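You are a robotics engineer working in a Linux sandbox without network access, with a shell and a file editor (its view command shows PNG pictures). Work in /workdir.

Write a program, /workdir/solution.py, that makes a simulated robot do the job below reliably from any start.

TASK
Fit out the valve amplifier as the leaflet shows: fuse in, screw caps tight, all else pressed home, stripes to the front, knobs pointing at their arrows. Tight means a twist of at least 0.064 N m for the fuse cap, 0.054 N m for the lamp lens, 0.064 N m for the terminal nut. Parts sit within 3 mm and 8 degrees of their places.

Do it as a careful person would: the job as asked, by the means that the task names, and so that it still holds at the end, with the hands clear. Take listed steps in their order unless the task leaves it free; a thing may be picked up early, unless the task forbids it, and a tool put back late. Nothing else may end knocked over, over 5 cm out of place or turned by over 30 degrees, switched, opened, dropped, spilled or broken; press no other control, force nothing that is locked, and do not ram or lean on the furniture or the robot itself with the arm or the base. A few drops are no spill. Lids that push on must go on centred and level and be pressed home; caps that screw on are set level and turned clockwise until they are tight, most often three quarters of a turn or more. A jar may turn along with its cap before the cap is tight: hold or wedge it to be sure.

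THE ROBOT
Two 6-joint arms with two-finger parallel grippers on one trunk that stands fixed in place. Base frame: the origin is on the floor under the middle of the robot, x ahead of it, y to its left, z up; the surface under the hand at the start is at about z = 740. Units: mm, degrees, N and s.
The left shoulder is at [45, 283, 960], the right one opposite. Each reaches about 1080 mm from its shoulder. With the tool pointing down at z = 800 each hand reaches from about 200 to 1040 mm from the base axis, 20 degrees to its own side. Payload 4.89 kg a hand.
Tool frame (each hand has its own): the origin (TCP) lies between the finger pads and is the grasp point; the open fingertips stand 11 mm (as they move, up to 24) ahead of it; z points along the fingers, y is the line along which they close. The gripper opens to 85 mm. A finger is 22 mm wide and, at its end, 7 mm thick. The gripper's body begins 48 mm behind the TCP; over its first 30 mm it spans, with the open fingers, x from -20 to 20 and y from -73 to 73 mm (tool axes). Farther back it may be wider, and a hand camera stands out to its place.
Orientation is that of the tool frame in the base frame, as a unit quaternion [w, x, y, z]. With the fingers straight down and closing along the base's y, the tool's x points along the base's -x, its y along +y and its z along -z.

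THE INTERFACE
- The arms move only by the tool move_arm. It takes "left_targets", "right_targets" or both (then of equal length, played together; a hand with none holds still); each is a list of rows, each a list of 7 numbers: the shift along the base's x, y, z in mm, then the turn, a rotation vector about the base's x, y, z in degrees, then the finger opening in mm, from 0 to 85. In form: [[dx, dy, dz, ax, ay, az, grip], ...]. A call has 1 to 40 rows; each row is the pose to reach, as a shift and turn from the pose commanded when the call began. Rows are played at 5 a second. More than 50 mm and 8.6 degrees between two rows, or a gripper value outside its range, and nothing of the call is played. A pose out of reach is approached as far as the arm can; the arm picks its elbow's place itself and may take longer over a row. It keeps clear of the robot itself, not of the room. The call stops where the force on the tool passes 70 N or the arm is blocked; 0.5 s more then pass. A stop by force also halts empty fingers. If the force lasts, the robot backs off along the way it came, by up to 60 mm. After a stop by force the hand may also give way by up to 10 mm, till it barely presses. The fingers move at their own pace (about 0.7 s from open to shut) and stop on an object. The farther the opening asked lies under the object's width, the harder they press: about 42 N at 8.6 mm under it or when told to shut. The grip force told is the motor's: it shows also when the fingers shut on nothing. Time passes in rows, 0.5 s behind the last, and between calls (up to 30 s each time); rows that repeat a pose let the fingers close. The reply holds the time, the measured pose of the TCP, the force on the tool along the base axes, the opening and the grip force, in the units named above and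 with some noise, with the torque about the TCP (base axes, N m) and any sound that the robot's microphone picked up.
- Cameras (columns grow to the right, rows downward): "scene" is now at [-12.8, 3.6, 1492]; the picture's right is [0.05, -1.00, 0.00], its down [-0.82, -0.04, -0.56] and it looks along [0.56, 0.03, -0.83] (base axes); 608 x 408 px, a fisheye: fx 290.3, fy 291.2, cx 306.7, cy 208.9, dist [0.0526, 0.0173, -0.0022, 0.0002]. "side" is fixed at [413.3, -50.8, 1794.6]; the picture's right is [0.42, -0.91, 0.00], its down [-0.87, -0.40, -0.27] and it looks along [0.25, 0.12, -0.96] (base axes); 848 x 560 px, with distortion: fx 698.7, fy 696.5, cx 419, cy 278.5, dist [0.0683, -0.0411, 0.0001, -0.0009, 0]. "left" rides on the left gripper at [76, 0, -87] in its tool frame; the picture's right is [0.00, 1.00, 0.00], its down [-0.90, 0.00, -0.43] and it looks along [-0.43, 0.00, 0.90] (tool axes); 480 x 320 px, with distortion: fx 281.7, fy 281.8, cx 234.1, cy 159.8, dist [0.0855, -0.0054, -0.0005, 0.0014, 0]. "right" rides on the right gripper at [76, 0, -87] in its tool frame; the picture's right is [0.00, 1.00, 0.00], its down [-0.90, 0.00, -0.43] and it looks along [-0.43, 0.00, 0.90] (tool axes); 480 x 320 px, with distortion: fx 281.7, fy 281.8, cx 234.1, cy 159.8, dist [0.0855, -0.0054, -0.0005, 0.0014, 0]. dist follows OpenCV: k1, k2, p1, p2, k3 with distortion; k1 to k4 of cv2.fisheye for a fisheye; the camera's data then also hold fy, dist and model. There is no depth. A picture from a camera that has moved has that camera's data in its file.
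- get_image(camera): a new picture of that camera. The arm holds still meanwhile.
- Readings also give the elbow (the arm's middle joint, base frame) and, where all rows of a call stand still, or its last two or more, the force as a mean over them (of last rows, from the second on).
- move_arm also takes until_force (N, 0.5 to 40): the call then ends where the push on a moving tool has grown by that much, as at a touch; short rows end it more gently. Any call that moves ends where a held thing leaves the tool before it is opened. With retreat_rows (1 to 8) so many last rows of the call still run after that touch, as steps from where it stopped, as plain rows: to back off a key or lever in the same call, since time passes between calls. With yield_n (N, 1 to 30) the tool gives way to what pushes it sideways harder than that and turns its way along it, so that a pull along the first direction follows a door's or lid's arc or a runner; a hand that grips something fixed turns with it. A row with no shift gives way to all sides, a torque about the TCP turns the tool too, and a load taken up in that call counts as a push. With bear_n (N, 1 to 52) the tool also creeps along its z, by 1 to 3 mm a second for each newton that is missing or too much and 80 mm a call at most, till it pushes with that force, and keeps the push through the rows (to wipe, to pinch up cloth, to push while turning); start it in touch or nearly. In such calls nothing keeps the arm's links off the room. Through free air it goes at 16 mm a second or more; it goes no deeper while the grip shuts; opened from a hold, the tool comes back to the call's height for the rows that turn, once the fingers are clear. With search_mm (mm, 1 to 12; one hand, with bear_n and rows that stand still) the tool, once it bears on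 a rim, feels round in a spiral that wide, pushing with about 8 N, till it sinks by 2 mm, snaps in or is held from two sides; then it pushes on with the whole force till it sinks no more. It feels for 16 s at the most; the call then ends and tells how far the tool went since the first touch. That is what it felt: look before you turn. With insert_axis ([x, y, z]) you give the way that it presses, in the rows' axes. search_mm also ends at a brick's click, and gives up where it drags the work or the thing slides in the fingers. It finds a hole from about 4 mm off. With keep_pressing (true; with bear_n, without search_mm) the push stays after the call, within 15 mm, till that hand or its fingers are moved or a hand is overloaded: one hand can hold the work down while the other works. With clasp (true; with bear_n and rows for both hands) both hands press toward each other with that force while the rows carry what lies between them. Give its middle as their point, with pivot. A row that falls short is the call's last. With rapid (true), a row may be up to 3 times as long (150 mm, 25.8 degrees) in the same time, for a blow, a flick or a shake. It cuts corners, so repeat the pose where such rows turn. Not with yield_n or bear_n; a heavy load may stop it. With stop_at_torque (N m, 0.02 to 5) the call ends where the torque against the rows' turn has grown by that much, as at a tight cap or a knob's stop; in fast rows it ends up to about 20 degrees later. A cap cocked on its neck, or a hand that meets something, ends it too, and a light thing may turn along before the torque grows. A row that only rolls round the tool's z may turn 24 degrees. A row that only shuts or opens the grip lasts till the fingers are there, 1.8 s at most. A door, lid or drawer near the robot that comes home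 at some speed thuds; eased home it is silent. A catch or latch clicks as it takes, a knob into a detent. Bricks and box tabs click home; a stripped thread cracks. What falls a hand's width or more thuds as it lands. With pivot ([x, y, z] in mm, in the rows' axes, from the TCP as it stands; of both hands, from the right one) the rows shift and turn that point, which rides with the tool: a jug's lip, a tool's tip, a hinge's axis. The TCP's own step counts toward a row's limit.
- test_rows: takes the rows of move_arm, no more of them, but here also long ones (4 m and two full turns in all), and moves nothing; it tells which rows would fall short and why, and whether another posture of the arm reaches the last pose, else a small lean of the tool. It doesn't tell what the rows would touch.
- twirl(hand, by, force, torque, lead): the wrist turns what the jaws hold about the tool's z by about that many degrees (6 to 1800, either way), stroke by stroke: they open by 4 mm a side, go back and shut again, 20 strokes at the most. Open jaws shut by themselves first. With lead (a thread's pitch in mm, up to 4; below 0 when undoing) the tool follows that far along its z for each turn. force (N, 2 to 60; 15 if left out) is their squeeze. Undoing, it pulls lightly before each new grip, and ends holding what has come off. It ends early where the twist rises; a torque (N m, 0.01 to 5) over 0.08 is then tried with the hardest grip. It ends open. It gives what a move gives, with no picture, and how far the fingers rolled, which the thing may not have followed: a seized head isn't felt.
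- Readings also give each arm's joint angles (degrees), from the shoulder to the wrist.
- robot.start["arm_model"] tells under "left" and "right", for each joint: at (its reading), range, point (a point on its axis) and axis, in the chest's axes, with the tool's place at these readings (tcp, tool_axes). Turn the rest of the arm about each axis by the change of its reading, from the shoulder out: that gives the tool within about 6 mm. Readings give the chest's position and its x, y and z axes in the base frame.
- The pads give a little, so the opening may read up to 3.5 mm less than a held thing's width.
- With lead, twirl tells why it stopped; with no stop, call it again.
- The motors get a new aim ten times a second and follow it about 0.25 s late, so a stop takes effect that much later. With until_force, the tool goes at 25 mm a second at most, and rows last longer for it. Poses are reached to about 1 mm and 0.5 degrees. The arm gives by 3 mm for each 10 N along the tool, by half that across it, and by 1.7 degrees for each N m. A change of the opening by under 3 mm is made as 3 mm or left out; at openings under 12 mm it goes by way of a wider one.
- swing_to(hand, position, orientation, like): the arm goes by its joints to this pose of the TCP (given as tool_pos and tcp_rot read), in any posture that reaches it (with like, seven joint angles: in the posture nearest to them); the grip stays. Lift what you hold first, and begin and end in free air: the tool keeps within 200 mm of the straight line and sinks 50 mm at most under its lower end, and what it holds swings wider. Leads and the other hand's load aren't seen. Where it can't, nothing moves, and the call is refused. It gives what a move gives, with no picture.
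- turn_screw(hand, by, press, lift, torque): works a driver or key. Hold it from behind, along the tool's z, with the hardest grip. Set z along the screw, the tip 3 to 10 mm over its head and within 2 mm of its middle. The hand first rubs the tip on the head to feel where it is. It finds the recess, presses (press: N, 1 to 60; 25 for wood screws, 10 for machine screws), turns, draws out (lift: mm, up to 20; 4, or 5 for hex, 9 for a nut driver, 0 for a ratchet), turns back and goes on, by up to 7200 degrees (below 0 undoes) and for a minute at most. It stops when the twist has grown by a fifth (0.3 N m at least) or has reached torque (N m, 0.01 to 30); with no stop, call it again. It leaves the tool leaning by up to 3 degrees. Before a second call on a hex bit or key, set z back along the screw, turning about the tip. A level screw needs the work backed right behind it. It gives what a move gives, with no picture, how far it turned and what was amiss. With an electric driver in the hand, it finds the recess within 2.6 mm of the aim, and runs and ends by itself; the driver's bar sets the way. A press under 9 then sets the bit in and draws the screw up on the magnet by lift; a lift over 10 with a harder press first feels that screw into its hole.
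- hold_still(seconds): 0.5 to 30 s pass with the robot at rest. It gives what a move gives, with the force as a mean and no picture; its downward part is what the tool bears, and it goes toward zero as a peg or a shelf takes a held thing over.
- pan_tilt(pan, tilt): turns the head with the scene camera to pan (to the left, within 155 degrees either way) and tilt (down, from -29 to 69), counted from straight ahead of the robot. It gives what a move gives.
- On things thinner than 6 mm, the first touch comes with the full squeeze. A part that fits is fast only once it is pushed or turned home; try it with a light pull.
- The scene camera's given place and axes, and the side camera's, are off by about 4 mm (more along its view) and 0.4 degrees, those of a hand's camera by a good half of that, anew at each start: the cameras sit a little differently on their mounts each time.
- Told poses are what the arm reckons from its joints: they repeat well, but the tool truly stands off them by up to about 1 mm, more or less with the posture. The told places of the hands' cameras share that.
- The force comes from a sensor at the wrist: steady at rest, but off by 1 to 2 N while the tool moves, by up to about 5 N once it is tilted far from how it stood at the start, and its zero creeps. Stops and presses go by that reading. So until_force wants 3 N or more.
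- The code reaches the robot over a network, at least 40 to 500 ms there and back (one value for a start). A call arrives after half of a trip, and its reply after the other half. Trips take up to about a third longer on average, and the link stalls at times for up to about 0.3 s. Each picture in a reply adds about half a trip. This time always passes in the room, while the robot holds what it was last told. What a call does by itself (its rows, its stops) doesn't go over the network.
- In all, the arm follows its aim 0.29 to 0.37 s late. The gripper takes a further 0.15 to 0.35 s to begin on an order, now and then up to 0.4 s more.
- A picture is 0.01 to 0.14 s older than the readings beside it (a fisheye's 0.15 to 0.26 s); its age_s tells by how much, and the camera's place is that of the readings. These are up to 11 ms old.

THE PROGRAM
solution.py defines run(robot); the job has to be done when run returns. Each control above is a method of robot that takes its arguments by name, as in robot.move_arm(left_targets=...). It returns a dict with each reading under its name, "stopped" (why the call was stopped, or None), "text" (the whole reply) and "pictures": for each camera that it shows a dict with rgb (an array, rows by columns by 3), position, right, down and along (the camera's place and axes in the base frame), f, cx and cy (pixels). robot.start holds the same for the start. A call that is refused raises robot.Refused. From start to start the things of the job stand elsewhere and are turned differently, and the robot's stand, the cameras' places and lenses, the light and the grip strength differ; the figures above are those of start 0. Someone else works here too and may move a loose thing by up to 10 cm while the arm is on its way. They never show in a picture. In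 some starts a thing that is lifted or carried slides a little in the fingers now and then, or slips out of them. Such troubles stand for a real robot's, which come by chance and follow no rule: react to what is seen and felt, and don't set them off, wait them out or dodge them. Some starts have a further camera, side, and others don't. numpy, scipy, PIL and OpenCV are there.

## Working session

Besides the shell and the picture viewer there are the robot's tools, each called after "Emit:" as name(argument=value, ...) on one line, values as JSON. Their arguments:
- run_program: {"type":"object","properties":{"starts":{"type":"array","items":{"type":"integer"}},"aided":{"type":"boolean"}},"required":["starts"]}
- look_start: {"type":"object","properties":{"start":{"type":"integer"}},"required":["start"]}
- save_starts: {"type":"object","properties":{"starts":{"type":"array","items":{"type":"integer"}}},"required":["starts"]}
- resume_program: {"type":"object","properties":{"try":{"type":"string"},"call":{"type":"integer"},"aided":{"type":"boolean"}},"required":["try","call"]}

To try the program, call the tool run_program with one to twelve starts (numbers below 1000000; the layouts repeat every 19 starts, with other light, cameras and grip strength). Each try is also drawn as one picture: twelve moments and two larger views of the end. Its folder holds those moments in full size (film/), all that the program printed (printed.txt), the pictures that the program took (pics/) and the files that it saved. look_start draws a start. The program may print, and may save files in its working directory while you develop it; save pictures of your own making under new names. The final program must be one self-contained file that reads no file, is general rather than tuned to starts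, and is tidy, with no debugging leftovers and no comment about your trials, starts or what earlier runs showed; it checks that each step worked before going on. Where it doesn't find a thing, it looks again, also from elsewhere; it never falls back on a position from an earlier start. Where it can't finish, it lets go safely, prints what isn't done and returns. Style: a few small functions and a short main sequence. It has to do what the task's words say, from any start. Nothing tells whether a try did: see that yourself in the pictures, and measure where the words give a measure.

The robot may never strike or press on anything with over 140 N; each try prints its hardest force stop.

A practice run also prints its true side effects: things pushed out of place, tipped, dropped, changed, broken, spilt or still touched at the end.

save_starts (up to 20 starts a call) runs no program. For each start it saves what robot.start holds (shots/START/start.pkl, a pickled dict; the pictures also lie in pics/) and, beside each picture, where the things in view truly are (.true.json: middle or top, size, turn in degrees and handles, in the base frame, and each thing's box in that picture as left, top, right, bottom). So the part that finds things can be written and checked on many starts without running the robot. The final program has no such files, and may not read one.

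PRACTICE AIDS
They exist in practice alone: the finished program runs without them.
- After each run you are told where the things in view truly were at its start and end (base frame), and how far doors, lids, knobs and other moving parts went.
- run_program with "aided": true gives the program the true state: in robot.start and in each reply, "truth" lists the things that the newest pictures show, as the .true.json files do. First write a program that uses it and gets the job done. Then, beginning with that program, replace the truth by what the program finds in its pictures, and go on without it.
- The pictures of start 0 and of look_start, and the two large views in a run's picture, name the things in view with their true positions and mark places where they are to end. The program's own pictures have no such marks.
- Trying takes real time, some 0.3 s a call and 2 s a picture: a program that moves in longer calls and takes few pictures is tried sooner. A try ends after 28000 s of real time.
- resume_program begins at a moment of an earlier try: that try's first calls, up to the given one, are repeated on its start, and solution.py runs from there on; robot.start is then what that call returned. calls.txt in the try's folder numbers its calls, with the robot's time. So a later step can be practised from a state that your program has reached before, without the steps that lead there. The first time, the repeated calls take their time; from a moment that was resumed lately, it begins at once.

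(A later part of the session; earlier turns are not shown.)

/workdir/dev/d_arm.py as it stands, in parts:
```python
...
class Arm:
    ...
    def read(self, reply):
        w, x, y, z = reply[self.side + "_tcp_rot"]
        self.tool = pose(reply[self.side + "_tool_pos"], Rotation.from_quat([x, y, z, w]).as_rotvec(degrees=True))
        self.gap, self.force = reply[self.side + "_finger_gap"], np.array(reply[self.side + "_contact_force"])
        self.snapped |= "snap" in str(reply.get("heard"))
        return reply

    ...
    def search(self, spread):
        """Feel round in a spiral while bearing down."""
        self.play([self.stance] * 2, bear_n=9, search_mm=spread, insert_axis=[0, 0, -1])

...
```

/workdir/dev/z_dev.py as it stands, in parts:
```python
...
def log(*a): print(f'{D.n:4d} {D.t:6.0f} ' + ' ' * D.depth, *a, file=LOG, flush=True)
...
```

```bash
cd /workdir; ls runs/031_start135 | head -30; sed -n 583,592p runs/031_start135/calls.txt | cut -c1-400; sed -n 690,738p runs/031_start126/log.txt >/dev/null; grep -n "fill ==" runs/031_start126/log.txt | tail -6; grep -v "merit" runs/031_start126/log.txt | awk '$1>=715 && $1<=737' | cut -c1-220;  grep -v "merit" runs/031_start126/log.txt | awk '$1>=786 && $1<=1047' | cut -c1-200
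```

```text
calls.txt
film
film.png
log.txt
pics
printed.txt
solution.py
state138.pkl
state161.pkl
state200.pkl
state239.pkl
state312.pkl
state382.pkl
state415.pkl
state442.pkl
state471.pkl
state542.pkl
state644.pkl
state696.pkl
state749.pkl
views.pkl
583 1764.4 s move_arm
584 1766.8 s move_arm
585 1768.0 s move_arm
586 1770.9 s move_arm
587 1772.9 s move_arm
588 1774.6 s move_arm
589 1776.6 s move_arm
590 1778.3 s move_arm
591 1779.6 s move_arm
592 1784.6 s move_arm
212: 511   1567  fill =========== 9 capacitor real 1114 cpu 61
239: 563   1683  fill =========== 10 driver valve real 1198 cpu 74
349: 840   2295  fill =========== 10 driver valve real 1768 cpu 105
360: 863   2352  fill =========== 11 driver valve real 1804 cpu 107
469:1150   3017  fill =========== 11 driver valve real 2393 cpu 149
479:1212   3124  fill =========== 11 driver valve real 2446 cpu 154
 715   2024   press 
 718   2032    sink -> 9.2 F25 [ 684.2  101.9  873.4 -104.7   -0.5] [-0.1, -0.6, 2.0]
 719   2033   press 
 721   2039    sink -> 8.7 F36 [ 684.4  100.7  872.9 -105.2   -0.3] [-0.3, -0.5, 2.3]
 722   2040   is_home -> False driver valve [683.7 101.2 818.5] S-91 q0.00 | err [  0.7  12.2 -22.5] dyaw -61 tilt 1
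 722   2040   take_hold left [683.7 101.2 844.6 -46.3   0. ] w20 o34 c6.0 to [683.6 101.2 790.3]
 726   2047    refit -> driver valve [679.2 100.5 818.5] S-91 q0.38 | err [ 1.2  3.5 -0.5] dyaw -54 tilt 13 n56
 726   2047   take_hold left [679.2 100.5 844.6  88.7   0. ] w20 o34 c6.0 to [683.6 101.2 790.3]
 728   2054    refit -> driver valve [677.7 102.5 818.5] S-91 q0.43 | err [-0.3  5.5 -0.5] dyaw -54 tilt 13 n58
 732   2063   install 
 735   2066    refit_chassis -> [-0.2  0.  -0.2] 0.1 q0.84 n84 err [0.7 0.2] HELD driver valve [683.4 101.7 840.8] S-91 q0.00 | err [ 0.4  5.7 -0.2] dyaw -53 tilt 12 gap 20.4
 737   2070    sink -> 15.5 F9 [683.7 101.1 851.1  88.4   0.2] [0.1, -0.7, 0.5]
 786   2212  TROUBLE the driver valve is not in its seat ['run', 'fill_all', 'fill', 'is_home']
 786   2212  last reply: t: 2211.7 left_tool_pos: [683.5, 101.5, 886.1] left_tcp_rot: [0.0, -0.608, 0.794, 0.002] left_contact_force: [-0.1, -0.3, -1.1] left_moment: [0.01, 0.01, 0.0] left_finger_gap:
 786   2212  let_go 
 787   2213  survey 
 840   2295  survey -> chassis [685.5  71.9] -91.3 rack [650.9 300.3] -0.1 cloud 54096 can 525,-93L 0.50*0.62; can 764,-155L 0.42*0.55; driver valve 651,136L 0.30*0.38
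 840   2295  fill =========== 10 driver valve real 1768 cpu 105
 840   2295   take_hold right [615.8 266.4 806.  314.9   0. ] w20 o34 c6.8 to [683.2 101.  790. ]
 844   2312    refit -> driver valve [614.8 265.5 780. ] S180 q0.59 | err [-0.2 -0.5  0. ] dyaw -0 tilt 0 n56
 849   2322   install 
 853   2329    refit_chassis -> [-0.3 -0.  -0.7] 0.1 q0.86 n108 err [ 0.2 -0.1] HELD driver valve [682.5 100.6 840.3] S-91 q0.00 | err [ 0.5 -0.4  0.3] dyaw -0 tilt 0 gap 20.1
 855   2334    sink -> 5.9 F9 [682.8 101.1 841.7  43.8  -0.2] [1.5, 1.3, 0.4]
 856   2338    heard snap
 856   2338    sink -> 0.8 F18 [682.8 101.1 836.6  43.8  -0.1] [-0.2, 0.9, 1.3]
 859   2343   press 
 862   2351    sink -> -0.6 F25 [683.9 101.9 863.3  44.8  -0.2] [-0.5, -0.3, 3.3]
 863   2352   is_home -> True driver valve [682.8 100.9 809.3] S-91 q0.00 | err [  0.8  -0.1 -30.7] dyaw -0 tilt 0
 863   2352  fill =========== 11 driver valve real 1804 cpu 107
 863   2352   find_bottom 
 869   2364    refit -> driver valve [648.9 133.7 800. ] L77 q0.57 | err [-0.1 -0.3  0. ] yaw -14 tilt 91 n162
 869   2364    pattern -> 0.302
 869   2364    pattern -> -0.08
 869   2364   find_bottom -> driver valve [648.9 133.7 800. ] L77 q0.38 | err [-0.1 -0.3  0. ] yaw -14 tilt 91
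 869   2364   take_hold right [653.8 132.6 813.9 -13.  -20. ] w60 o74 c14.8 to [473.8  71.8 750. ]
 872   2384    refit -> driver valve [649.1 134.  800. ] L76 q0.50 | err [ 0.1 -0.   0. ] yaw -14 tilt 91 n75
 876   2392   set_down [493.7  77.6 764.2 -58.  -20. ]
 880   2400    sink -> 6.5 F4 [494.5  77.  764.7 -58.1 -20. ] [2.4, 0.0, 0.3]
 882   2404   find_bottom 
 889   2419    refit -> driver valve [493.   79.9 750. ] L33 q0.51 | err [-0.  -0.1  0. ] yaw -56 tilt 90 n175
 889   2419    pattern -> 0.428
 889   2419    pattern -> -0.09
 889   2419   find_bottom -> driver valve [493.   79.9 750. ] L33 q0.38 | err [-0.  -0.1  0. ] yaw -56 tilt 90
 889   2419   take_hold right [508.   89.8 768.5  33.2 -35. ] w20 o34 c12.5 to [545.8 266.5 760. ]
 894   2432    refit -> driver valve [492.9  80.1 750. ] L34 q0.53 | err [-0.1  0.1  0. ] yaw -56 tilt 90 n82
 897   2439   set_down [537.6 250.1 797.6  63.2  55. ]
 902   2450    sink -> 10.1 F5 [537.5 250.5 807.7  63.4  54.9] [1.1, 1.0, 1.3]
 905   2454    is_caught -> False 0.7 [1.4 1.2 0.3] [0.7 1.3 0.2]
 908   2460    sink -> 10.0 F5 [535.6 250.4 807.6  63.4  54.9] [1.0, 1.0, 1.7]
 911   2464    is_caught -> False 0.7 [1.5 1.7 0. ] [0.5 1.3 0.2]
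 914   2470    sink -> 10.2 F5 [539.6 249.4 807.8  63.4  54.8] [1.1, 1.6, 1.6]
 917   2474    is_caught -> False 0.0 [0.3 0.7 0.2] [0.6 1.4 0.7]
 920   2479    sink -> 10.0 F5 [538.4 251.7 807.6  62.8  55.1] [1.3, 1.9, 2.1]
 923   2484    is_caught -> False 0.7 [1.6 1.1 0.2] [ 0.9  1.2 -0.1]
 926   2490    sink -> -0.0 F5 [537.1 248.7 797.6  63.5  55.3] [1.6, 1.8, 1.1]
 928   2494   take_hold right [545.3 265.2 806.  123.2   0. ] w20 o34 c6.0 to [681.8  43.  790. ]
 934   2505    refit -> driver valve [545.6 264.9 780. ] S63 q0.60 | err [ 0.6 -1.1  0. ] dyaw -48 tilt 0 n56
 937   2512   install 
 942   2519    refit_chassis -> [ 0.1 -0.1 -0.7] 0.1 q0.86 n78 err [ 0.6 -0.2] HELD driver valve [681.8  43.5 840.2] S-2 q0.38 | err [-0.2 -1.5  0.2] dyaw -48 tilt 1 gap 20.4
 944   2524    sink -> 10.6 F9 [681.9  42.9 846.3  58.8   0.3] [1.5, 0.2, 0.7]
 947   2529    is_caught -> False 0.3 [ 0.6  0.4 -0.5] [ 0.4  0.7 -0.1]
 948   2546    search r [684.8, 43.5, 846.0] [-0.8, 2.9, 6.7]  [[3.1, 0.6, -0.3]]
 951   2551    is_caught -> True 4.2 [2.1 0.7 5.1] [-2.5  1.2  5.1]
 952   2554    sink -> 10.2 F18 [685.8  42.  845.9  59.2   0.1] [0.4, 1.2, 2.9]
 955   2559    is_caught -> False 2.8 [ 1.4  0.4 -0.4] [-2.   0.2 -0.2]
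 958   2565    sink -> 10.4 F9 [682.7  42.1 846.1  58.5   0.1] [0.7, 1.1, 1.5]
 961   2569    is_caught -> False 0.7 [ 0.6  0.1 -0.2] [ 0.1  0.6 -0.2]
 962   2587    search r [684.3, 47.8, 845.3] [-9.3, -1.8, 6.7]  [[1.7, 5.4, -0.9]]
 965   2591    is_caught -> False -2.4 [-6.2 -2.9  4.9] [-1.5  0.4  2.5]
 968   2597    sink -> 14.9 F9 [682.5  42.9 850.6  65.3  -0.2] [0.3, 0.0, 2.0]
 971   2602    is_caught -> False 1.3 [1.5 0.1 0.1] [0.2 0.5 0.2]
 972   2619    search r [685.8, 44.6, 845.3] [11.7, 3.9, 6.7]  [[3.5, 1.8, -5.2]]
 975   2624    is_caught -> True 9.0 [ 2.9 -1.2  6. ] [-5.4  2.4  8.3]
 976   2627    sink -> 9.2 F18 [680.5  45.2 844.9  65.2   0.2] [-2.4, 0.5, 5.1]
 979   2632    is_caught -> False 1.0 [2.1 1.1 0.4] [ 0.5  0.1 -0.3]
 982   2638    sink -> 9.5 F9 [682.4  43.1 845.2  51.6   0.2] [1.0, 0.6, 1.2]
 985   2643    is_caught -> False 1.1 [ 1.7  0.4 -0.5] [ 0.9  1.1 -0.3]
 986   2660    search r [683.1, 42.4, 844.5] [8.0, -3.1, 7.2]  [[1.0, -1.0, -0.8]]
 989   2665    is_caught -> True 5.3 [ 2.9 -0.6  6.3] [-2.3  1.4  8.2]
 990   2668    sink -> 8.8 F18 [680.   44.  844.5  51.4  -0. ] [0.8, 1.1, 1.9]
 993   2673    is_caught -> True 3.2 [ 3.2 -0.9 -0.8] [0.5 0.8 0. ]
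 995   2676   press 
 998   2683    sink -> 9.5 F25 [683.1  43.9 873.4  45.    0.4] [1.2, -0.3, 1.6]
 999   2684   press 
1000   2689    sink -> 9.7 F36 [685.3  44.8 873.6  45.    1. ] [0.5, 0.2, 3.7]
1001   2690   is_home -> False driver valve [682.   42.9 819. ] S-1 q0.38 | err [ -0.   -2.1 -21. ] dyaw -47 tilt 1
1001   2690   take_hold right [682.   42.9 845.1  13.8   0. ] w20 o34 c6.0 to [681.8  43.  790. ]
1004   2695    refit -> driver valve [683.1  42.9 819. ] S-1 q0.60 | err [ 0.1 -0.1 -1. ] dyaw -35 tilt 0 n58
1008   2704   install 
1011   2706    refit_chassis -> [-0.3 -0.1 -0.5] 0.1 q0.85 n112 err [ 0.2 -0.2] HELD driver valve [682.1  43.3 840.1] S-1 q0.38 | err [ 0.1  0.3 -0.9] dyaw -35 tilt 1 gap 20.4
1013   2712    sink -> 9.7 F9 [681.   43.4 845.9  14.1   0.2] [1.5, 0.7, 1.1]
1016   2716    is_caught -> False 1.5 [ 0.7 -0.7  0.1] [0.6 0.8 0.1]
1017   2734    search r [681.6, 43.4, 845.5] [-0.1, -5.9, 9.4]  [[0.6, -0.1, -0.2]]
1020   2738    is_caught -> True 6.4 [ 1.9 -3.9  6. ] [0.1 2.2 6.2]
1021   2741    sink -> 9.5 F18 [681.7  44.9 845.7  14.    0.2] [1.2, -1.3, 3.0]
1024   2746    is_caught -> False 2.4 [ 2.5 -1.5  0.5] [ 1.4  0.7 -0.3]
1027   2752    sink -> 9.3 F9 [681.9  42.5 845.5  14.   -0. ] [0.8, 0.7, 1.3]
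1030   2757    is_caught -> False 0.8 [ 1.2  0.1 -0.2] [0.3 0.7 0. ]
1031   2774    search r [684.8, 37.5, 844.9] [3.6, 9.7, 5.5]  [[2.9, -5.3, -0.8]]
1034   2779    is_caught -> True 6.0 [4.5 8.7 4.8] [ 1.6 14.1  5.3]
1035   2782    sink -> 8.6 F18 [684.1  38.4 844.8  14.6   1. ] [0.7, 2.1, 1.3]
1038   2787    is_caught -> True 4.5 [1.2 0.1 0.2] [-0.2  4.4 -0.8]
1040   2790   press 
1043   2798    sink -> 9.3 F25 [682.2  43.6 873.2  15.2   0.2] [0.7, 0.2, 2.2]
1044   2799   press 
1046   2805    sink -> 8.6 F36 [683.2  43.8 872.5  15.1  -0.2] [0.3, 0.5, 2.7]
1047   2806   is_home -> False driver valve [681.6  42.9 818.1] S-1 q0.38 | err [ -0.4  -0.1 -22.9] dyaw -35 tilt 1
1047   2806   take_hold right [681.6  42.9 844.2 283.8   0. ] w20 o34 c6.0 to [681.8  43.  790. ]
```

```bash
cd /workdir; grep -v "merit" runs/031_start126/log.txt | awk '$1>=563 && $1<=715' | cut -c1-200 | head -50; grep -h "HELD driver" runs/03*/log.txt runs/029*/log.txt| sed 's/.*HELD//' | awk '{print $(NF-4)}' | sort -n | uniq -c | tr '\n' ' '
```

```text
 563   1683   is_home -> True capacitor [742.8  23.2 811.8] S179 q0.63 | err [  0.8   0.2 -31.2] dyaw -0 tilt 0
 563   1683  fill =========== 10 driver valve real 1198 cpu 74
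 563   1683   take_hold left [546.  266.4 806.  300.    0. ] w20 o34 c6.0 to [683.6 101.2 790.3]
 568   1692    refit -> driver valve [545.6 266.1 780. ] S180 q0.51 | err [0.6 0.1 0. ] dyaw -0 tilt 0 n56
 571   1699   install 
 575   1705    refit_chassis -> [-0.2  0.2  0.1] 0.0 q0.86 n132 err [0.7 0.4] HELD driver valve [683.4 101.9 840.4] S-91 q0.00 | err [ 0.4 -0.1 -0.6] dyaw 20 tilt 0 gap 20.4
 577   1710    sink -> 8.8 F9 [683.6 100.9 845.6  28.5   0.2] [-0.2, -0.4, 0.8]
 580   1715    is_caught -> False 0.3 [-0.4 -0.4 -0.9] [-0.4 -0.1 -0.9]
 581   1722    search l [678.5, 104.3, 845.4] [0.9, -1.3, 0.4]  it sank and bears again, or is held from two sides [[-5.1, 3.3, -0.2]]
 584   1727    is_caught -> True 6.6 [ 4.2 -6.1 -2.2] [ 0.7 -0.5 -0.8]
 585   1730    sink -> 8.6 F18 [679.4 103.4 845.4  29.    1.1] [1.3, -3.2, -0.5]
 588   1735    is_caught -> True 9.9 [ 6.  -8.3 -2.9] [ 1.2  0.4 -0.9]
 590   1737   press 
 594   1745    sink -> 10.1 F25 [683.9 101.5 874.3  30.    0.3] [-0.5, -1.2, 1.0]
 595   1746   press 
 597   1753    sink -> 10.3 F36 [687.3 100.3 874.5  30.    0.1] [0.0, -0.3, 2.3]
 598   1754   is_home -> False driver valve [683.4 101.4 820.7] S-91 q0.00 | err [  0.4  -0.6 -20.3] dyaw 20 tilt 0
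 598   1754   take_hold left [683.4 101.4 846.7 238.7   0. ] w20 o34 c6.0 to [683.6 101.2 790.3]
 601   1763    refit -> driver valve [678.9 103.  820.7] S-91 q0.55 | err [0.9 1.  0.7] dyaw 17 tilt 0 n58
 601   1763   take_hold left [678.9 103.  846.7 238.7   0. ] w20 o34 c6.0 to [683.6 101.2 790.3]
 603   1766    refit -> driver valve [678.7 102.7 820.7] S-91 q0.53 | err [0.7 0.7 0.7] dyaw 17 tilt 0 n56
 606   1774   install 
 611   1781    refit_chassis -> [-0.1  0.1 -0.2] -0.0 q0.87 n91 err [0.8 0.3] HELD driver valve [683.1 100.9 840.8] S-1 q0.00 | err [ 1.1 -0.1  0.8] dyaw 17 tilt 0 gap 20.1
 613   1786    sink -> 10.5 F9 [683.4 100.8 846.4 -30.9   0. ] [0.0, -0.9, 0.8]
 616   1791    is_caught -> False 0.5 [-0.3 -1.  -0.5] [-0.4 -0.4 -0.8]
 617   1808    search l [686.4, 103.0, 846.2] [-1.1, 4.1, 8.1]  [[3.3, 2.4, -0.2]]
 620   1813    is_caught -> False 2.3 [-1.7 -0.3  6.2] [1.  0.7 5.5]
 623   1819    sink -> 10.3 F9 [684.2 101.3 846.2 -30.9   0.1] [0.0, -0.7, -0.2]
 626   1824    is_caught -> False 0.6 [-0.1 -1.  -1.1] [ 0.3 -0.6 -0.9]
 627   1841    search l [685.9, 100.8, 845.2] [-2.3, 0.6, 9.1]  [[1.2, -1.3, -0.8]]
 630   1846    is_caught -> True 7.4 [-3.7 -4.2  7.9] [-0.4  2.4  7.8]
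 631   1849    sink -> 9.0 F18 [687.  100.9 844.9 -28.5  -0.1] [-0.6, -0.4, 1.4]
 634   1854    is_caught -> False 0.7 [ 0.1 -1.5  0.9] [-0.1 -0.6 -0.2]
 637   1860    sink -> 9.9 F9 [684.3 101.1 845.8 -24.3  -0. ] [-0.2, -0.6, 0.4]
 640   1865    is_caught -> False 0.3 [-0.2 -1.1 -0.7] [-0.2 -0.8 -1.2]
 641   1882    search l [684.5, 101.5, 843.6] [1.4, -2.7, 6.7]  [[0.2, 0.5, -2.0]]
 644   1887    is_caught -> True 8.0 [-0.4 -5.7  2.3] [2.5 1.8 6.5]
 645   1890    sink -> 7.9 F18 [684.9 101.5 843.8 -21.2   0.7] [0.1, -0.5, 3.5]
 648   1894    is_caught -> True 7.2 [-1.6 -5.7  1.4] [2.2 0.5 2.6]
 650   1897   press 
 653   1905    sink -> 9.7 F25 [683.5 101.2 873.9 -14.9   0.1] [-0.4, -0.9, 0.7]
 654   1906   press 
 655   1910    sink -> 9.9 F36 [684.1 100.9 874.1 -15.1  -0. ] [0.0, -0.6, 2.3]
 656   1912   is_home -> False driver valve [683.5 101.3 820. ] S-1 q0.00 | err [  1.5   0.3 -20. ] dyaw 17 tilt 0
 656   1912   take_hold left [683.5 101.3 846.1  -1.3   0. ] w20 o34 c6.0 to [683.6 101.2 790.3]
 659   1916    refit -> driver valve [680.  101.7 820. ] S-1 q0.40 | err [-6.  -0.3  0. ] dyaw -61 tilt 7 n56
 659   1916   take_hold left [680.  101.7 846.1  -1.3   0. ] w20 o34 c6.0 to [683.6 101.2 790.3]
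 661   1920    refit -> driver valve [676.5 101.  820. ] S-1 q0.37 | err [-9.5 -1.   0. ] dyaw -61 tilt 7 n56
 661   1920   take_hold left [676.5 101.  846.1  -1.3   0. ] w20 o34 c6.0 to [683.6 101.2 790.3]
 663   1924    refit -> driver valve [676.4 101.7 820. ] S-1 q0.34 | err [-9.6 -0.3  0. ] dyaw -61 tilt 7 n56
      1 -61       1 -53       1 -48       1 -35       1 -31       2 -1      30 -0      31 0       2 1       1 17       1 20 
```

```bash
cd /workdir; cat > dev/t60.py <<'E'
import re,glob
for f in sorted(glob.glob('/workdir/runs/02[5-9]_start*/log.txt')+glob.glob('/workdir/runs/03*_start*/log.txt')):
    L=open(f).read().split('\n'); kind=''
    for i,l in enumerate(L):
        if m:=re.search(r'HELD ([a-z ]+) \[.*?(err \[(.*?)\] dyaw (\S+) tilt (\S+))? gap',l): kind=f'{m[1]} {m[3]} {m[4]}'; 
        if 'set_down [' in l: kind='rack'
        if 'is_caught -> True' in l and 'sink' in L[i-1] and 'F18' not in L[i-1]:
            print(f[14:-8],kind,'|',L[i-1].split('sink ->')[1].split('[')[0],'['+L[i-1].split('[')[-1],'|',l.split('True')[1],'|',' '.join(x.split('->')[-1][:12] for x in L[i+1:i+5]))
E
python dev/t60.py | cut -c1-230
```

```text
025_start38 driver valve -0.6  0.8 -0.  1 |  9.4 F9  [-1.5, -0.4, 2.1] |  8.2 [-4.9 -5.   2.4] [-1.7  2.6  0.5] |  618   1549   -0.0 F18 [6  620   1552   0.2 F25 [64
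025_start40 screening can -0.8  0.5 -0.2 89 |  5.3 F5  [-0.3, 0.1, -0.6] |  3.4 [ 0.9 -1.8  0.3] [-1.   1.2 -0.3] |  573   1387   -0.6 F18 [6  575   1390   0.2 F25 [68
025_start41 fuse cap -0.6 -1.4 -0.2 91 |  6.4 F5  [-1.2, -0.9, -0.1] |  3.4 [ 0.8 -1.2  0.5] [-2.6 -1.   1.3] |  203    363   204    376   205    377   0.6 F4 [ 57
025_start41 output valve  0.2 -0.2  9.1 0 |  15.5 F9  [0.4, -0.2, -3.9] |  6.9 [ 4.1 -5.   0. ] [-1.2 -0.5  3.8] |  894   2020   8.5 F18 [63  896   2023   -0.2 F25 [6
025_start46 knob  0.5 -1.3  0.1 -2 |  8.3 F5  [0.3, -0.3, -1.1] |  3.1 [-0.5 -3.4  0.9] [ 0.4 -0.3 -0.2] |  273    947   -1.4 F18 [6  275    949   0.1 F25 [66
025_start56 knob  0.6 -0.4 -0.7 0 |  9.8 F5  [-0.4, 0.0, -0.3] |  5.3 [-0.8 -2.6  0.5] [-0.2  2.7  0.8] |  301    931   -0.4 F18 [7  303    933   0.4 F25 [71
025_start56 knob  0.3  1.1 -1.1 -0 |  10.4 F5  [-0.5, 0.3, 0.2] |  4.2 [ 0.1 -0.4  0.5] [-4.3  0.7  1. ] |  331    978   -0.3 F18 [7  333    981   0.5 F25 [75
025_start56 screening can -0.5  0.4 -0.3 85 |  4.8 F5  [-0.8, 0.2, -0.3] |  3.9 [-4.  -1.   0.6] [ 0.1  0.1 -0.7] |  0.7 F18 [71  638   1563   641   1570   -0.2 F25 [7
027_start42 knob  1.   0.1 -0.6 2 |  9.1 F5  [0.1, 0.1, -0.8] |  3.7 [-2.3 -2.5  0.7] [ 0.8  0.3 -0.5] |  454   1494   -1.4 F18 [5  456   1498   0.3 F25 [57
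027_start43 output valve -0.4 -0.5 -0.1 1 |  11.5 F9  [0.8, -0.4, 0.5] |  3.1 [ 0.8 -0.7  1.5] [2.5 1.9 0.1] |  7.0 F18 [68  840   2026   843   2034   -0.2 F25 [6
027_start47 knob -0.5 -0.1  0.  -0 |  7.3 F5  [0.9, -1.3, -2.0] |  9.4 [-0.6 -7.2 -4.8] [ 5.3  0.5 -3.3] |  409   1202   -0.3 F18 [5  411   1204   1.2 F25 [57
027_start47 output valve -1.2 -0.2 -0.  1 |  9.0 F9  [-0.8, -0.9, -7.6] |  3.5 [-4.7 -2.6 -3. ] [-2.8  0.3 -3. ] |  817   1948   1.2 F18 [48  819   1952   0.1 F25 [47
027_start49 screening can  0.5 -1.7  0.1 73 |  5.2 F5  [0.4, -0.2, -0.8] |  4.4 [ 3.1 -1.2 -0.1] [-1.   0.4 -0.1] |  1.5 F18 [70  749   2055   752   2063   -0.5 F25 [7
027_start50 knob -0.1 -0.6 -0.9 -1 |  10.1 F5  [0.2, -0.9, 1.6] |  3.8 [-1.8 -1.4  1.3] [ 1.9 -0.4  1.7] |  9.6 F18 [62  False 3.0 [  0.7 F5 [624  416   1310 
027_start50 output valve 0.1 0.1 0.  0 |  9.1 F9  [-0.7, -0.1, -5.7] |  5.4 [ 0.1 -2.4  0.1] [-2.1  2.6  1.9] |  814   2152   1.3 F18 [68  816   2155   0.2 F25 [68
027_start55 capacitor -0.5  0.4 -0.5 -1 |  8.9 F9  [0.2, 0.5, 0.6] |  5.9 [-1.  -1.7  0.9] [1.6 4.1 0.4] |  526   1480   -0.4 F18 [7  528   1483   0.2 F25 [79
027_start55 output valve 0.3 0.  4.3 -0 |  11.3 F9  [0.9, -0.2, -5.0] |  6.5 [ 2.6 -3.  -0.7] [-1.4  2.2  1.8] |  770   1970   4.3 F18 [73  772   1975   0.2 F25 [73
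027_start59 knob  0.2 -0.5 -0.3 1 |  9.4 F5  [1.2, -0.2, 0.6] |  6.7 [-2.4 -5.1 -1.2] [1.5 0.5 1.8] |  443   1448   -0.5 F18 [   445   1451   1.1 F25 [ 6
027_start59 output valve -0.4  0.1 -0.4 1 |  10.3 F9  [-0.7, -0.6, 0.4] |  5.1 [ 1.7 -3.6  0.1] [-0.6  1.   1. ] |  3.9 F18 [ 6  837   2328   840   2337   0.2 F25 [ 6
027_start72 capacitor  0.5 -0.1  3.7 -0 |  8.8 F9  [0.3, 0.2, -0.9] |  8.8 [ 5.3  1.1 -2.6] [-1.5 -4.5 -0.1] |  837   2048   3.2 F18 [57  839   2052   0.4 F25 [57
028_start63 knob -0.1 -0.  -0.3 1 |  9.4 F5  [0.0, 1.2, 1.1] |  4.8 [-1.8 -1.9  1.4] [0.4 2.5 1.3] |  449   1364   -0.9 F18 [7  451   1366   -1.5 F25 [7
028_start67 knob  0.5  0.4 -0.2 -2 |  9.4 F5  [0.1, 0.9, 0.6] |  3.1 [1.7 0.8 0.7] [-1.2 -0.4  1.1] |  554   1526   -1.1 F18 [5  556   1528   0.6 F25 [57
028_start69 rectifier -1.1  0.5  4.9 0 |  10.7 F9  [-0.2, 0.1, -3.9] |  5.8 [ 0.3 -2.7 -0.3] [-3.9  1.3  2. ] |  889   2210   4.6 F18 [74  892   2215   -0.1 F25 [7
028_start69 output valve -1.1  0.8  9.9 -0 |  17.4 F9  [-0.5, -0.5, -5.0] |  5.5 [-1.3 -2.3 -4.6] [ 1.9  2.3 -0.8] |  937   2301   10.2 F18 [6  939   2304   0.1 F25 [68
028_start71 knob  0.6 -0.5 -3.1 -2 |  -3.4 F5  [-0.7, -0.5, 1.2] |  8.5 [-5.9 -0.2  0. ] [ 2.5 -1.2  0.3] |  -3.4 F18 [7  True 8.9 [-  423   1286   426   1293 
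028_start76 knob  0.3 -0.1 -0.7 -0 |  9.5 F5  [-0.6, 1.6, -0.5] |  4.1 [1.4 0.  0.5] [-2.2  2.   0.6] |  484   1405   -0.9 F18 [5  486   1407   0.2 F25 [57
028_start78 capacitor -0.   0.3  3.4 0 |  8.5 F9  [0.3, 0.8, -0.4] |  7.4 [-3.3 -2.3 -1.4] [ 1.5  3.4 -2.1] |  516   1507   3.0 F18 [74  518   1510   0.1 F25 [74
028_start78 capacitor -0.2  0.5  6.1 -1 |  12.5 F9  [1.6, 0.4, -0.2] |  10.4 [-3.6 -2.6 -1.1] [ 3.3  5.2 -2.5] |  597   1671   6.9 F18 [ 7  599   1674   0.1 F25 [ 7
028_start78 rectifier 0.4 0.3 4.1 -0 |  11.9 F9  [0.3, -0.5, -4.8] |  6.1 [ 2.4 -4.  -0.1] [-2.2  0.   1.5] |  782   2037   4.7 F18 [ 7  784   2040   0.3 F25 [ 7
028_start91 screening can -0.2  0.3  0.6 79 |  5.7 F5  [0.5, 0.5, -1.1] |  3.0 [-2.7 -1.1  0.7] [ 0.7  1.  -0.6] |  850   2189   0.2 F18 [64  852   2192   -0.4 F25 [6
028_start91 rectifier -1.1  1.1  3.2 -0 |  10.1 F9  [0.7, 0.7, -4.7] |  7.3 [1.  5.2 0.2] [-4.6  0.5  2.4] |  876   2233   3.3 F18 [62  879   2238   -0.3 F25 [6
029_start110 knob  0.3 -0.4 -0.7 -1 |  8.8 F5  [0.5, 0.4, -0.1] |  3.1 [ 1.6 -2.6  1. ] [-0.1  0.   0.9] |  417   1276   -1.5 F18 [5  419   1280   0.8 F25 [57
029_start110 screening can -0.8 -0.4  0.2 90 |  4.8 F5  [-0.1, -1.2, 0.2] |  3.7 [-0.8 -4.   1.2] [ 0.3 -0.3  0.4] |  1.2 F18 [58  741   1923   744   1931   0.6 F25 [58
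029_start77 driver valve  1.2 -0.3  0.1 0 |  7.5 F9  [-0.3, -1.1, 1.4] |  5.9 [-2.5 -5.3  1.5] [-0.7  0.3  2.1] |  679   1901   -0.5 F18 [6  681   1904   -0.2 F25 [6
029_start79 driver valve  0.3 -0.9 -0.6 -0 |  8.2 F9  [-0.8, -1.4, 3.0] |  9.0 [-4.8  2.   2.6] [ 3.4 -2.3  1.8] |  624   1730   -0.2 F18 [   626   1733   -0.2 F25 [ 
029_start79 rack |  11.8 F5  [0.8, 0.2, 0.8] |  2.9 [-2.3 -1.4 -0.6] [ 1.  -0.4 -1.1] |  986   2532   chassis [63 1042   2608  1042   2608 
029_start83 knob -0.2 -0.4 -0.7 0 |  10.6 F5  [-0.2, 0.6, -0.1] |  4.7 [-0.4  0.2  1. ] [-4.1 -2.7  1.1] |  1.4 F18 [62  499   1478   502   1485   -0.6 F25 [6
029_start83 knob  0.  -0.8  0.3 0 |  9.4 F5  [-0.3, 0.3, 0.3] |  4.9 [ 0.2  0.3 -0.3] [-4.2 -2.2  1.4] |  527   1532   -0.6 F18 [6  529   1535   -0.6 F25 [6
029_start84 knob  0.1  0.2 -0.9 -0 |  9.4 F5  [-0.6, -1.0, 0.3] |  3.9 [-1.8 -4.7  0.5] [-0.7 -0.9 -0.9] |  -0.1 F18 [6  432   1245   435   1252   -0.1 F25 [6
029_start84 output valve  0.1  0.2 -0.4 1 |  11.8 F9  [-0.5, 0.4, 0.1] |  4.6 [-0.5 -1.5 -0.7] [ 0.8  3.4 -0.8] |  4.6 F18 [56  874   2112   877   2119   0.3 F25 [56
029_start87 screening can  0.2 -0.6  0.1 89 |  4.5 F5  [0.3, 0.1, -0.8] |  4.3 [-2.1 -2.2  0.4] [0.6 1.2 0.1] |  0.7 F18 [70  797   2013   800   2021   -0.3 F25 [7
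029_start93 knob  0.3 -0.7 -1.3 -2 |  8.8 F5  [0.4, 0.1, -0.3] |  3.0 [-0.8 -2.5  0. ] [ 0.8  0.2 -0.5] |  460   1312   -1.7 F18 [6  462   1315   0.5 F25 [67
030_start115 knob  0.4 -0.8 -0.6 -0 |  9.8 F5  [0.3, 2.4, 1.3] |  4.8 [-3.2  0.   1.2] [1.2 2.2 0.8] |  516   1444   -0.6 F18 [5  518   1446   0.3 F25 [57
030_start116 output valve -0.3  0.9 -0.4 1 |  12.4 F9  [-0.6, 0.5, 2.0] |  4.0 [ 0.3 -1.2  0.9] [2.4 2.2 1.9] |  6.9 F18 [ 6  950   2307   953   2315   -0.3 F25 [ 
030_start117 screening can  1.1  0.3 -0.5 88 |  5.3 F5  [0.3, -0.3, -0.9] |  3.9 [-2.1 -3.   0. ] [ 0.5 -0.1 -0.2] |  704   1852   0.2 F18 [63  706   1854   0.3 F25 [63
030_start117 output valve  1.1  0.4 -0.1 2 |  10.9 F9  [-0.1, -0.4, -0.8] |  5.5 [ 0.9 -2.9 -0.7] [-0.5  2.7 -0.9] |  4.5 F18 [63  823   2102   826   2110   0.2 F25 [63
030_start118 rectifier -0.1  0.7  2.9 0 |  10.1 F9  [-0.1, -0.4, -4.6] |  7.3 [ 0.3 -4.8 -0.5] [-3.   2.3  2.1] |  733   2288   3.0 F18 [69  735   2292   -0.1 F25 [6
030_start120 knob -0.1  1.3 -0.8 -0 |  8.2 F5  [0.8, 0.9, -0.4] |  7.1 [ 4.8 -2.5 -1.8] [-0.6  2.9  1.3] |  496   1353   -1.5 F18 [7  498   1356   0.4 F25 [79
030_start120 output valve  0.3  1.  -0.5 -3 |  13.1 F9  [-1.1, -0.7, 1.8] |  4.5 [-3.9  1.   1.9] [ 0.  -1.4  0.6] |  13.2 F18 [   True 4.2 [-  940   2235   5.8 F25 [ 6
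030_start122 screening can  0.2 -0.5  0.1 92 |  5.1 F5  [-0.2, -0.1, 0.6] |  3.5 [1.5 0.5 1.8] [-1.9 -0.5  1.3] |  1.1 F18 [67  804   2080   807   2087   0.2 F25 [67
031_start128 capacitor 0.3 0.7 5.8 0 |  9.7 F9  [-0.4, -0.3, 0.3] |  7.1 [-4.8  2.3 -0.2] [ 1.9 -0.6 -1.6] |  542   1597   5.1 F18 [ 6  544   1600   -0.1 F25 [ 
031_start129 knob -0.5 -0.3 -0.5 -4 |  9.5 F5  [-0.1, 0.0, 0.4] |  5.6 [-4.4 -3.6  1.7] [ 0.2 -0.3  0.8] |  510   1525   -1.0 F18 [6  512   1527   0.6 F25 [65
031_start129 output valve  0.8 -0.1  0.4 1 |  10.6 F9  [1.3, 0.5, 0.8] |  3.5 [ 3.7 -1.2  2.1] [0.7 0.5 0.6] |  6.8 F18 [70  890   2368   893   2377   0.1 F25 [70
031_start131 knob  0.3  0.7 -0.1 -1 |  8.6 F5  [0.9, 0.4, -0.9] |  8.1 [ 7.1 -1.  -3.2] [-0.3  2.6 -0.7] |  460   1357   -0.8 F18 [6  462   1360   0.4 F25 [67
031_start131 capacitor -0.1  0.  18.3 -0 |  23.3 F9  [-0.1, 0.6, -0.8] |  7.1 [-2.3 -3.9 -3.1] [ 2.   1.8 -1.2] |  521   1482   18.3 F18 [7  523   1485   0.3 F25 [79
031_start131 capacitor -0.3  0.  16.5 -0 |  22.0 F9  [0.8, 0.4, -0.6] |  6.2 [-1.2 -2.4 -2.4] [ 3.3  1.8 -3.6] |  576   1590   16.4 F18 [7  578   1593   0.2 F25 [79
031_start131 driver valve 0.  0.1 2.8 0 |  8.0 F9  [0.5, 0.6, -2.1] |  7.8 [ 2.6 -3.6  0.5] [-2.9  3.   2.1] |  600   1637   2.4 F18 [73  602   1639   0.1 F25 [73
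031_start131 rectifier -0.8 -0.3  0.7 0 |  9.8 F9  [-0.3, 1.1, 0.0] |  6.7 [-5.2  0.1 -0.3] [ 0.3  4.1 -0.4] |  805   2050   0.7 F18 [79  807   2054   0.3 F25 [79
031_start132 rectifier -0.6  0.8  1.8 1 |  10.1 F9  [0.4, -0.7, -5.4] |  5.4 [ 0.8 -2.3 -0.5] [-4.7 -0.7  0.9] |  705   2043   3.4 F18 [73  708   2048   -0.2 F25 [7
031_start135 knob  0.   0.3 -0.2 -0 |  9.2 F5  [-0.8, 0.8, 0.8] |  4.3 [ 0.7 -0.7  0.3] [-3.1  1.6  0.6] |  462   1464   -1.3 F18 [   464   1467   0.8 F25 [ 6
```

```bash
cd /workdir; for r in 027_start72 030_start121 031_start128 031_start130 031_start135; do echo == $r; grep -A1 "TROUBLE the capacitor left" runs/$r/log.txt | tail -1 | cut -c1-170; grep -B9 "TROUBLE the capacitor left" runs/$r/log.txt | grep "find_bottom ->" | cut -c1-120;  grep -A40 "TROUBLE the capacitor left" runs/$r/log.txt | grep "survey ->\|find_bottom ->" | head -2| cut -c1-220; done; ls runs/031_start135/film runs/031_start135/pics | head -30
```

```text
== 027_start72
 713   1817  last reply: t: 1817.2 left_tool_pos: [461.8, -237.9, 917.9] left_tcp_rot: [0.18, -0.559, 0.8, 0.123] left_contact_force: [0.4, -0.1, -1.8] left_moment: [0.09
 699   1787   find_bottom -> capacitor [ 467.8 -225.   753.4] L-110 q0.56 | err [ 0.8 -0.   0.4] yaw 160 tilt 90
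 771   1907  survey -> chassis [618.4 -33.8] -2.2 rack [600.2 200.1] 0.0 cloud 57186 capacitor 466,-230L 0.53*0.72; can 541,-420L 0.51*0.63; can 588,-173L 0.48*0.48; capacitor 682,102L 0.47*0.43
 781   1938   find_bottom -> capacitor [ 468.4 -225.3  753.4] L-111 q0.72 | err [ 0.4 -0.3 -0.6] yaw 159 tilt 90
== 030_start121
 616   1796  last reply: t: 1796.4 left_tool_pos: [486.6, 21.7, 869.3] left_tcp_rot: [-0.327, 0.626, 0.628, 0.327] left_contact_force: [1.5, -2.9, -0.5] left_moment: [0.3
 605   1769   find_bottom -> capacitor [485.5  45.  753.4] L-90 q0.60 | err [ 0.5  1.  -0.6] yaw -180 tilt 90
 673   1886  survey -> chassis [690.7  96. ] -89.9 rack [668.8 330.8] -2.1 cloud 52210 capacitor 507,54L 0.51*0.56; can 545,-289L 0.42*0.44; can 784,-157L 0.38*0.46
 680   1911   find_bottom -> capacitor [507.1  57.9 753.4] L-93 q0.56 | err [ 0.1 -0.1 -0.6] yaw -3 tilt 90
== 031_start128
 568   1653  last reply: t: 1653.1 left_tool_pos: [478.6, 260.4, 887.5] left_tcp_rot: [0.158, 0.8, -0.526, 0.244] left_contact_force: [3.3, 0.6, -1.5] left_moment: [-0.1,
 559   1632   find_bottom -> capacitor [490.7 233.  753.4] L114 q0.66 | err [-0.3 -0.  -0.6] yaw 24 tilt 90
 625   1735  survey -> chassis [710.7  57.2] 99.1 rack [649.8 300. ] -0.1 cloud 52100 can 524,-132L 0.51*0.49; can 618,-324L 0.50*0.48; capacitor 500,295L 0.35*0.35
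 633   1760   find_bottom -> capacitor [492.2 296.4 753.4] L4 q0.35 | err [ 0.2  1.4 -8.6] yaw -74 tilt 60
== 031_start130
 665   1728  last reply: t: 1728.0 left_tool_pos: [907.7, 340.7, 932.5] left_tcp_rot: [-0.146, 0.727, 0.652, 0.16] left_contact_force: [-1.1, 0.4, -0.9] left_moment: [0.0
 654   1703   find_bottom -> capacitor [909.3 361.  753.4] L-96 q0.59 | err [0.3 0.  0.4] yaw 174 tilt 90
 723   1805  survey -> chassis [776.7  59. ] 95.7 rack [698.8 300.3] 0.2 cloud 49347 capacitor 904,317L 0.50*0.57; can 591,-238L 0.44*0.53; can 922,-226L 0.33*0.48
 731   1832   find_bottom -> capacitor [909.7 320.  753.4] L-148 q0.57 | err [-0.3  0.  -0.6] yaw 122 tilt 90
== 031_start135
 589   1777  last reply: t: 1776.6 left_tool_pos: [561.2, 16.4, 873.1] left_tcp_rot: [0.014, 0.975, 0.061, -0.215] left_contact_force: [0.1, -1.1, -2.4] left_moment: [0.1
 575   1746   find_bottom -> capacitor [548.5  15.3 753.4] L7 q0.58 | err [-0.5  0.3  0.4] yaw 97 tilt 90
 644   1863  survey -> chassis [ 689.6 -104.9] -89.9 rack [649.5 150. ] -0.0 cloud 58039 can 529,-292L 0.52*0.59; can 810,-188L 0.41*0.58
 696   1950  survey -> chassis [ 689.6 -104.8] -89.9 rack [649.5 150.1] -0.0 cloud 58039 can 529,-293L 0.51*0.57; can 810,-188L 0.41*0.56
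runs/031_start135/film:
00_0s.png
01_51s.png
02_102s.png
03_178s.png
04_297s.png
05_479s.png
06_671s.png
07_886s.png
08_1112s.png
09_1371s.png
10_1709s.png
11_2040s.png

runs/031_start135/pics:
000_left.json
000_left.png
000_right.json
000_right.png
000_scene.json
000_scene.png
000_side.json
000_side.png
006_left.json
006_left.png
010_left.json
010_left.png
012_left.json
012_left.png
015_left.json
```

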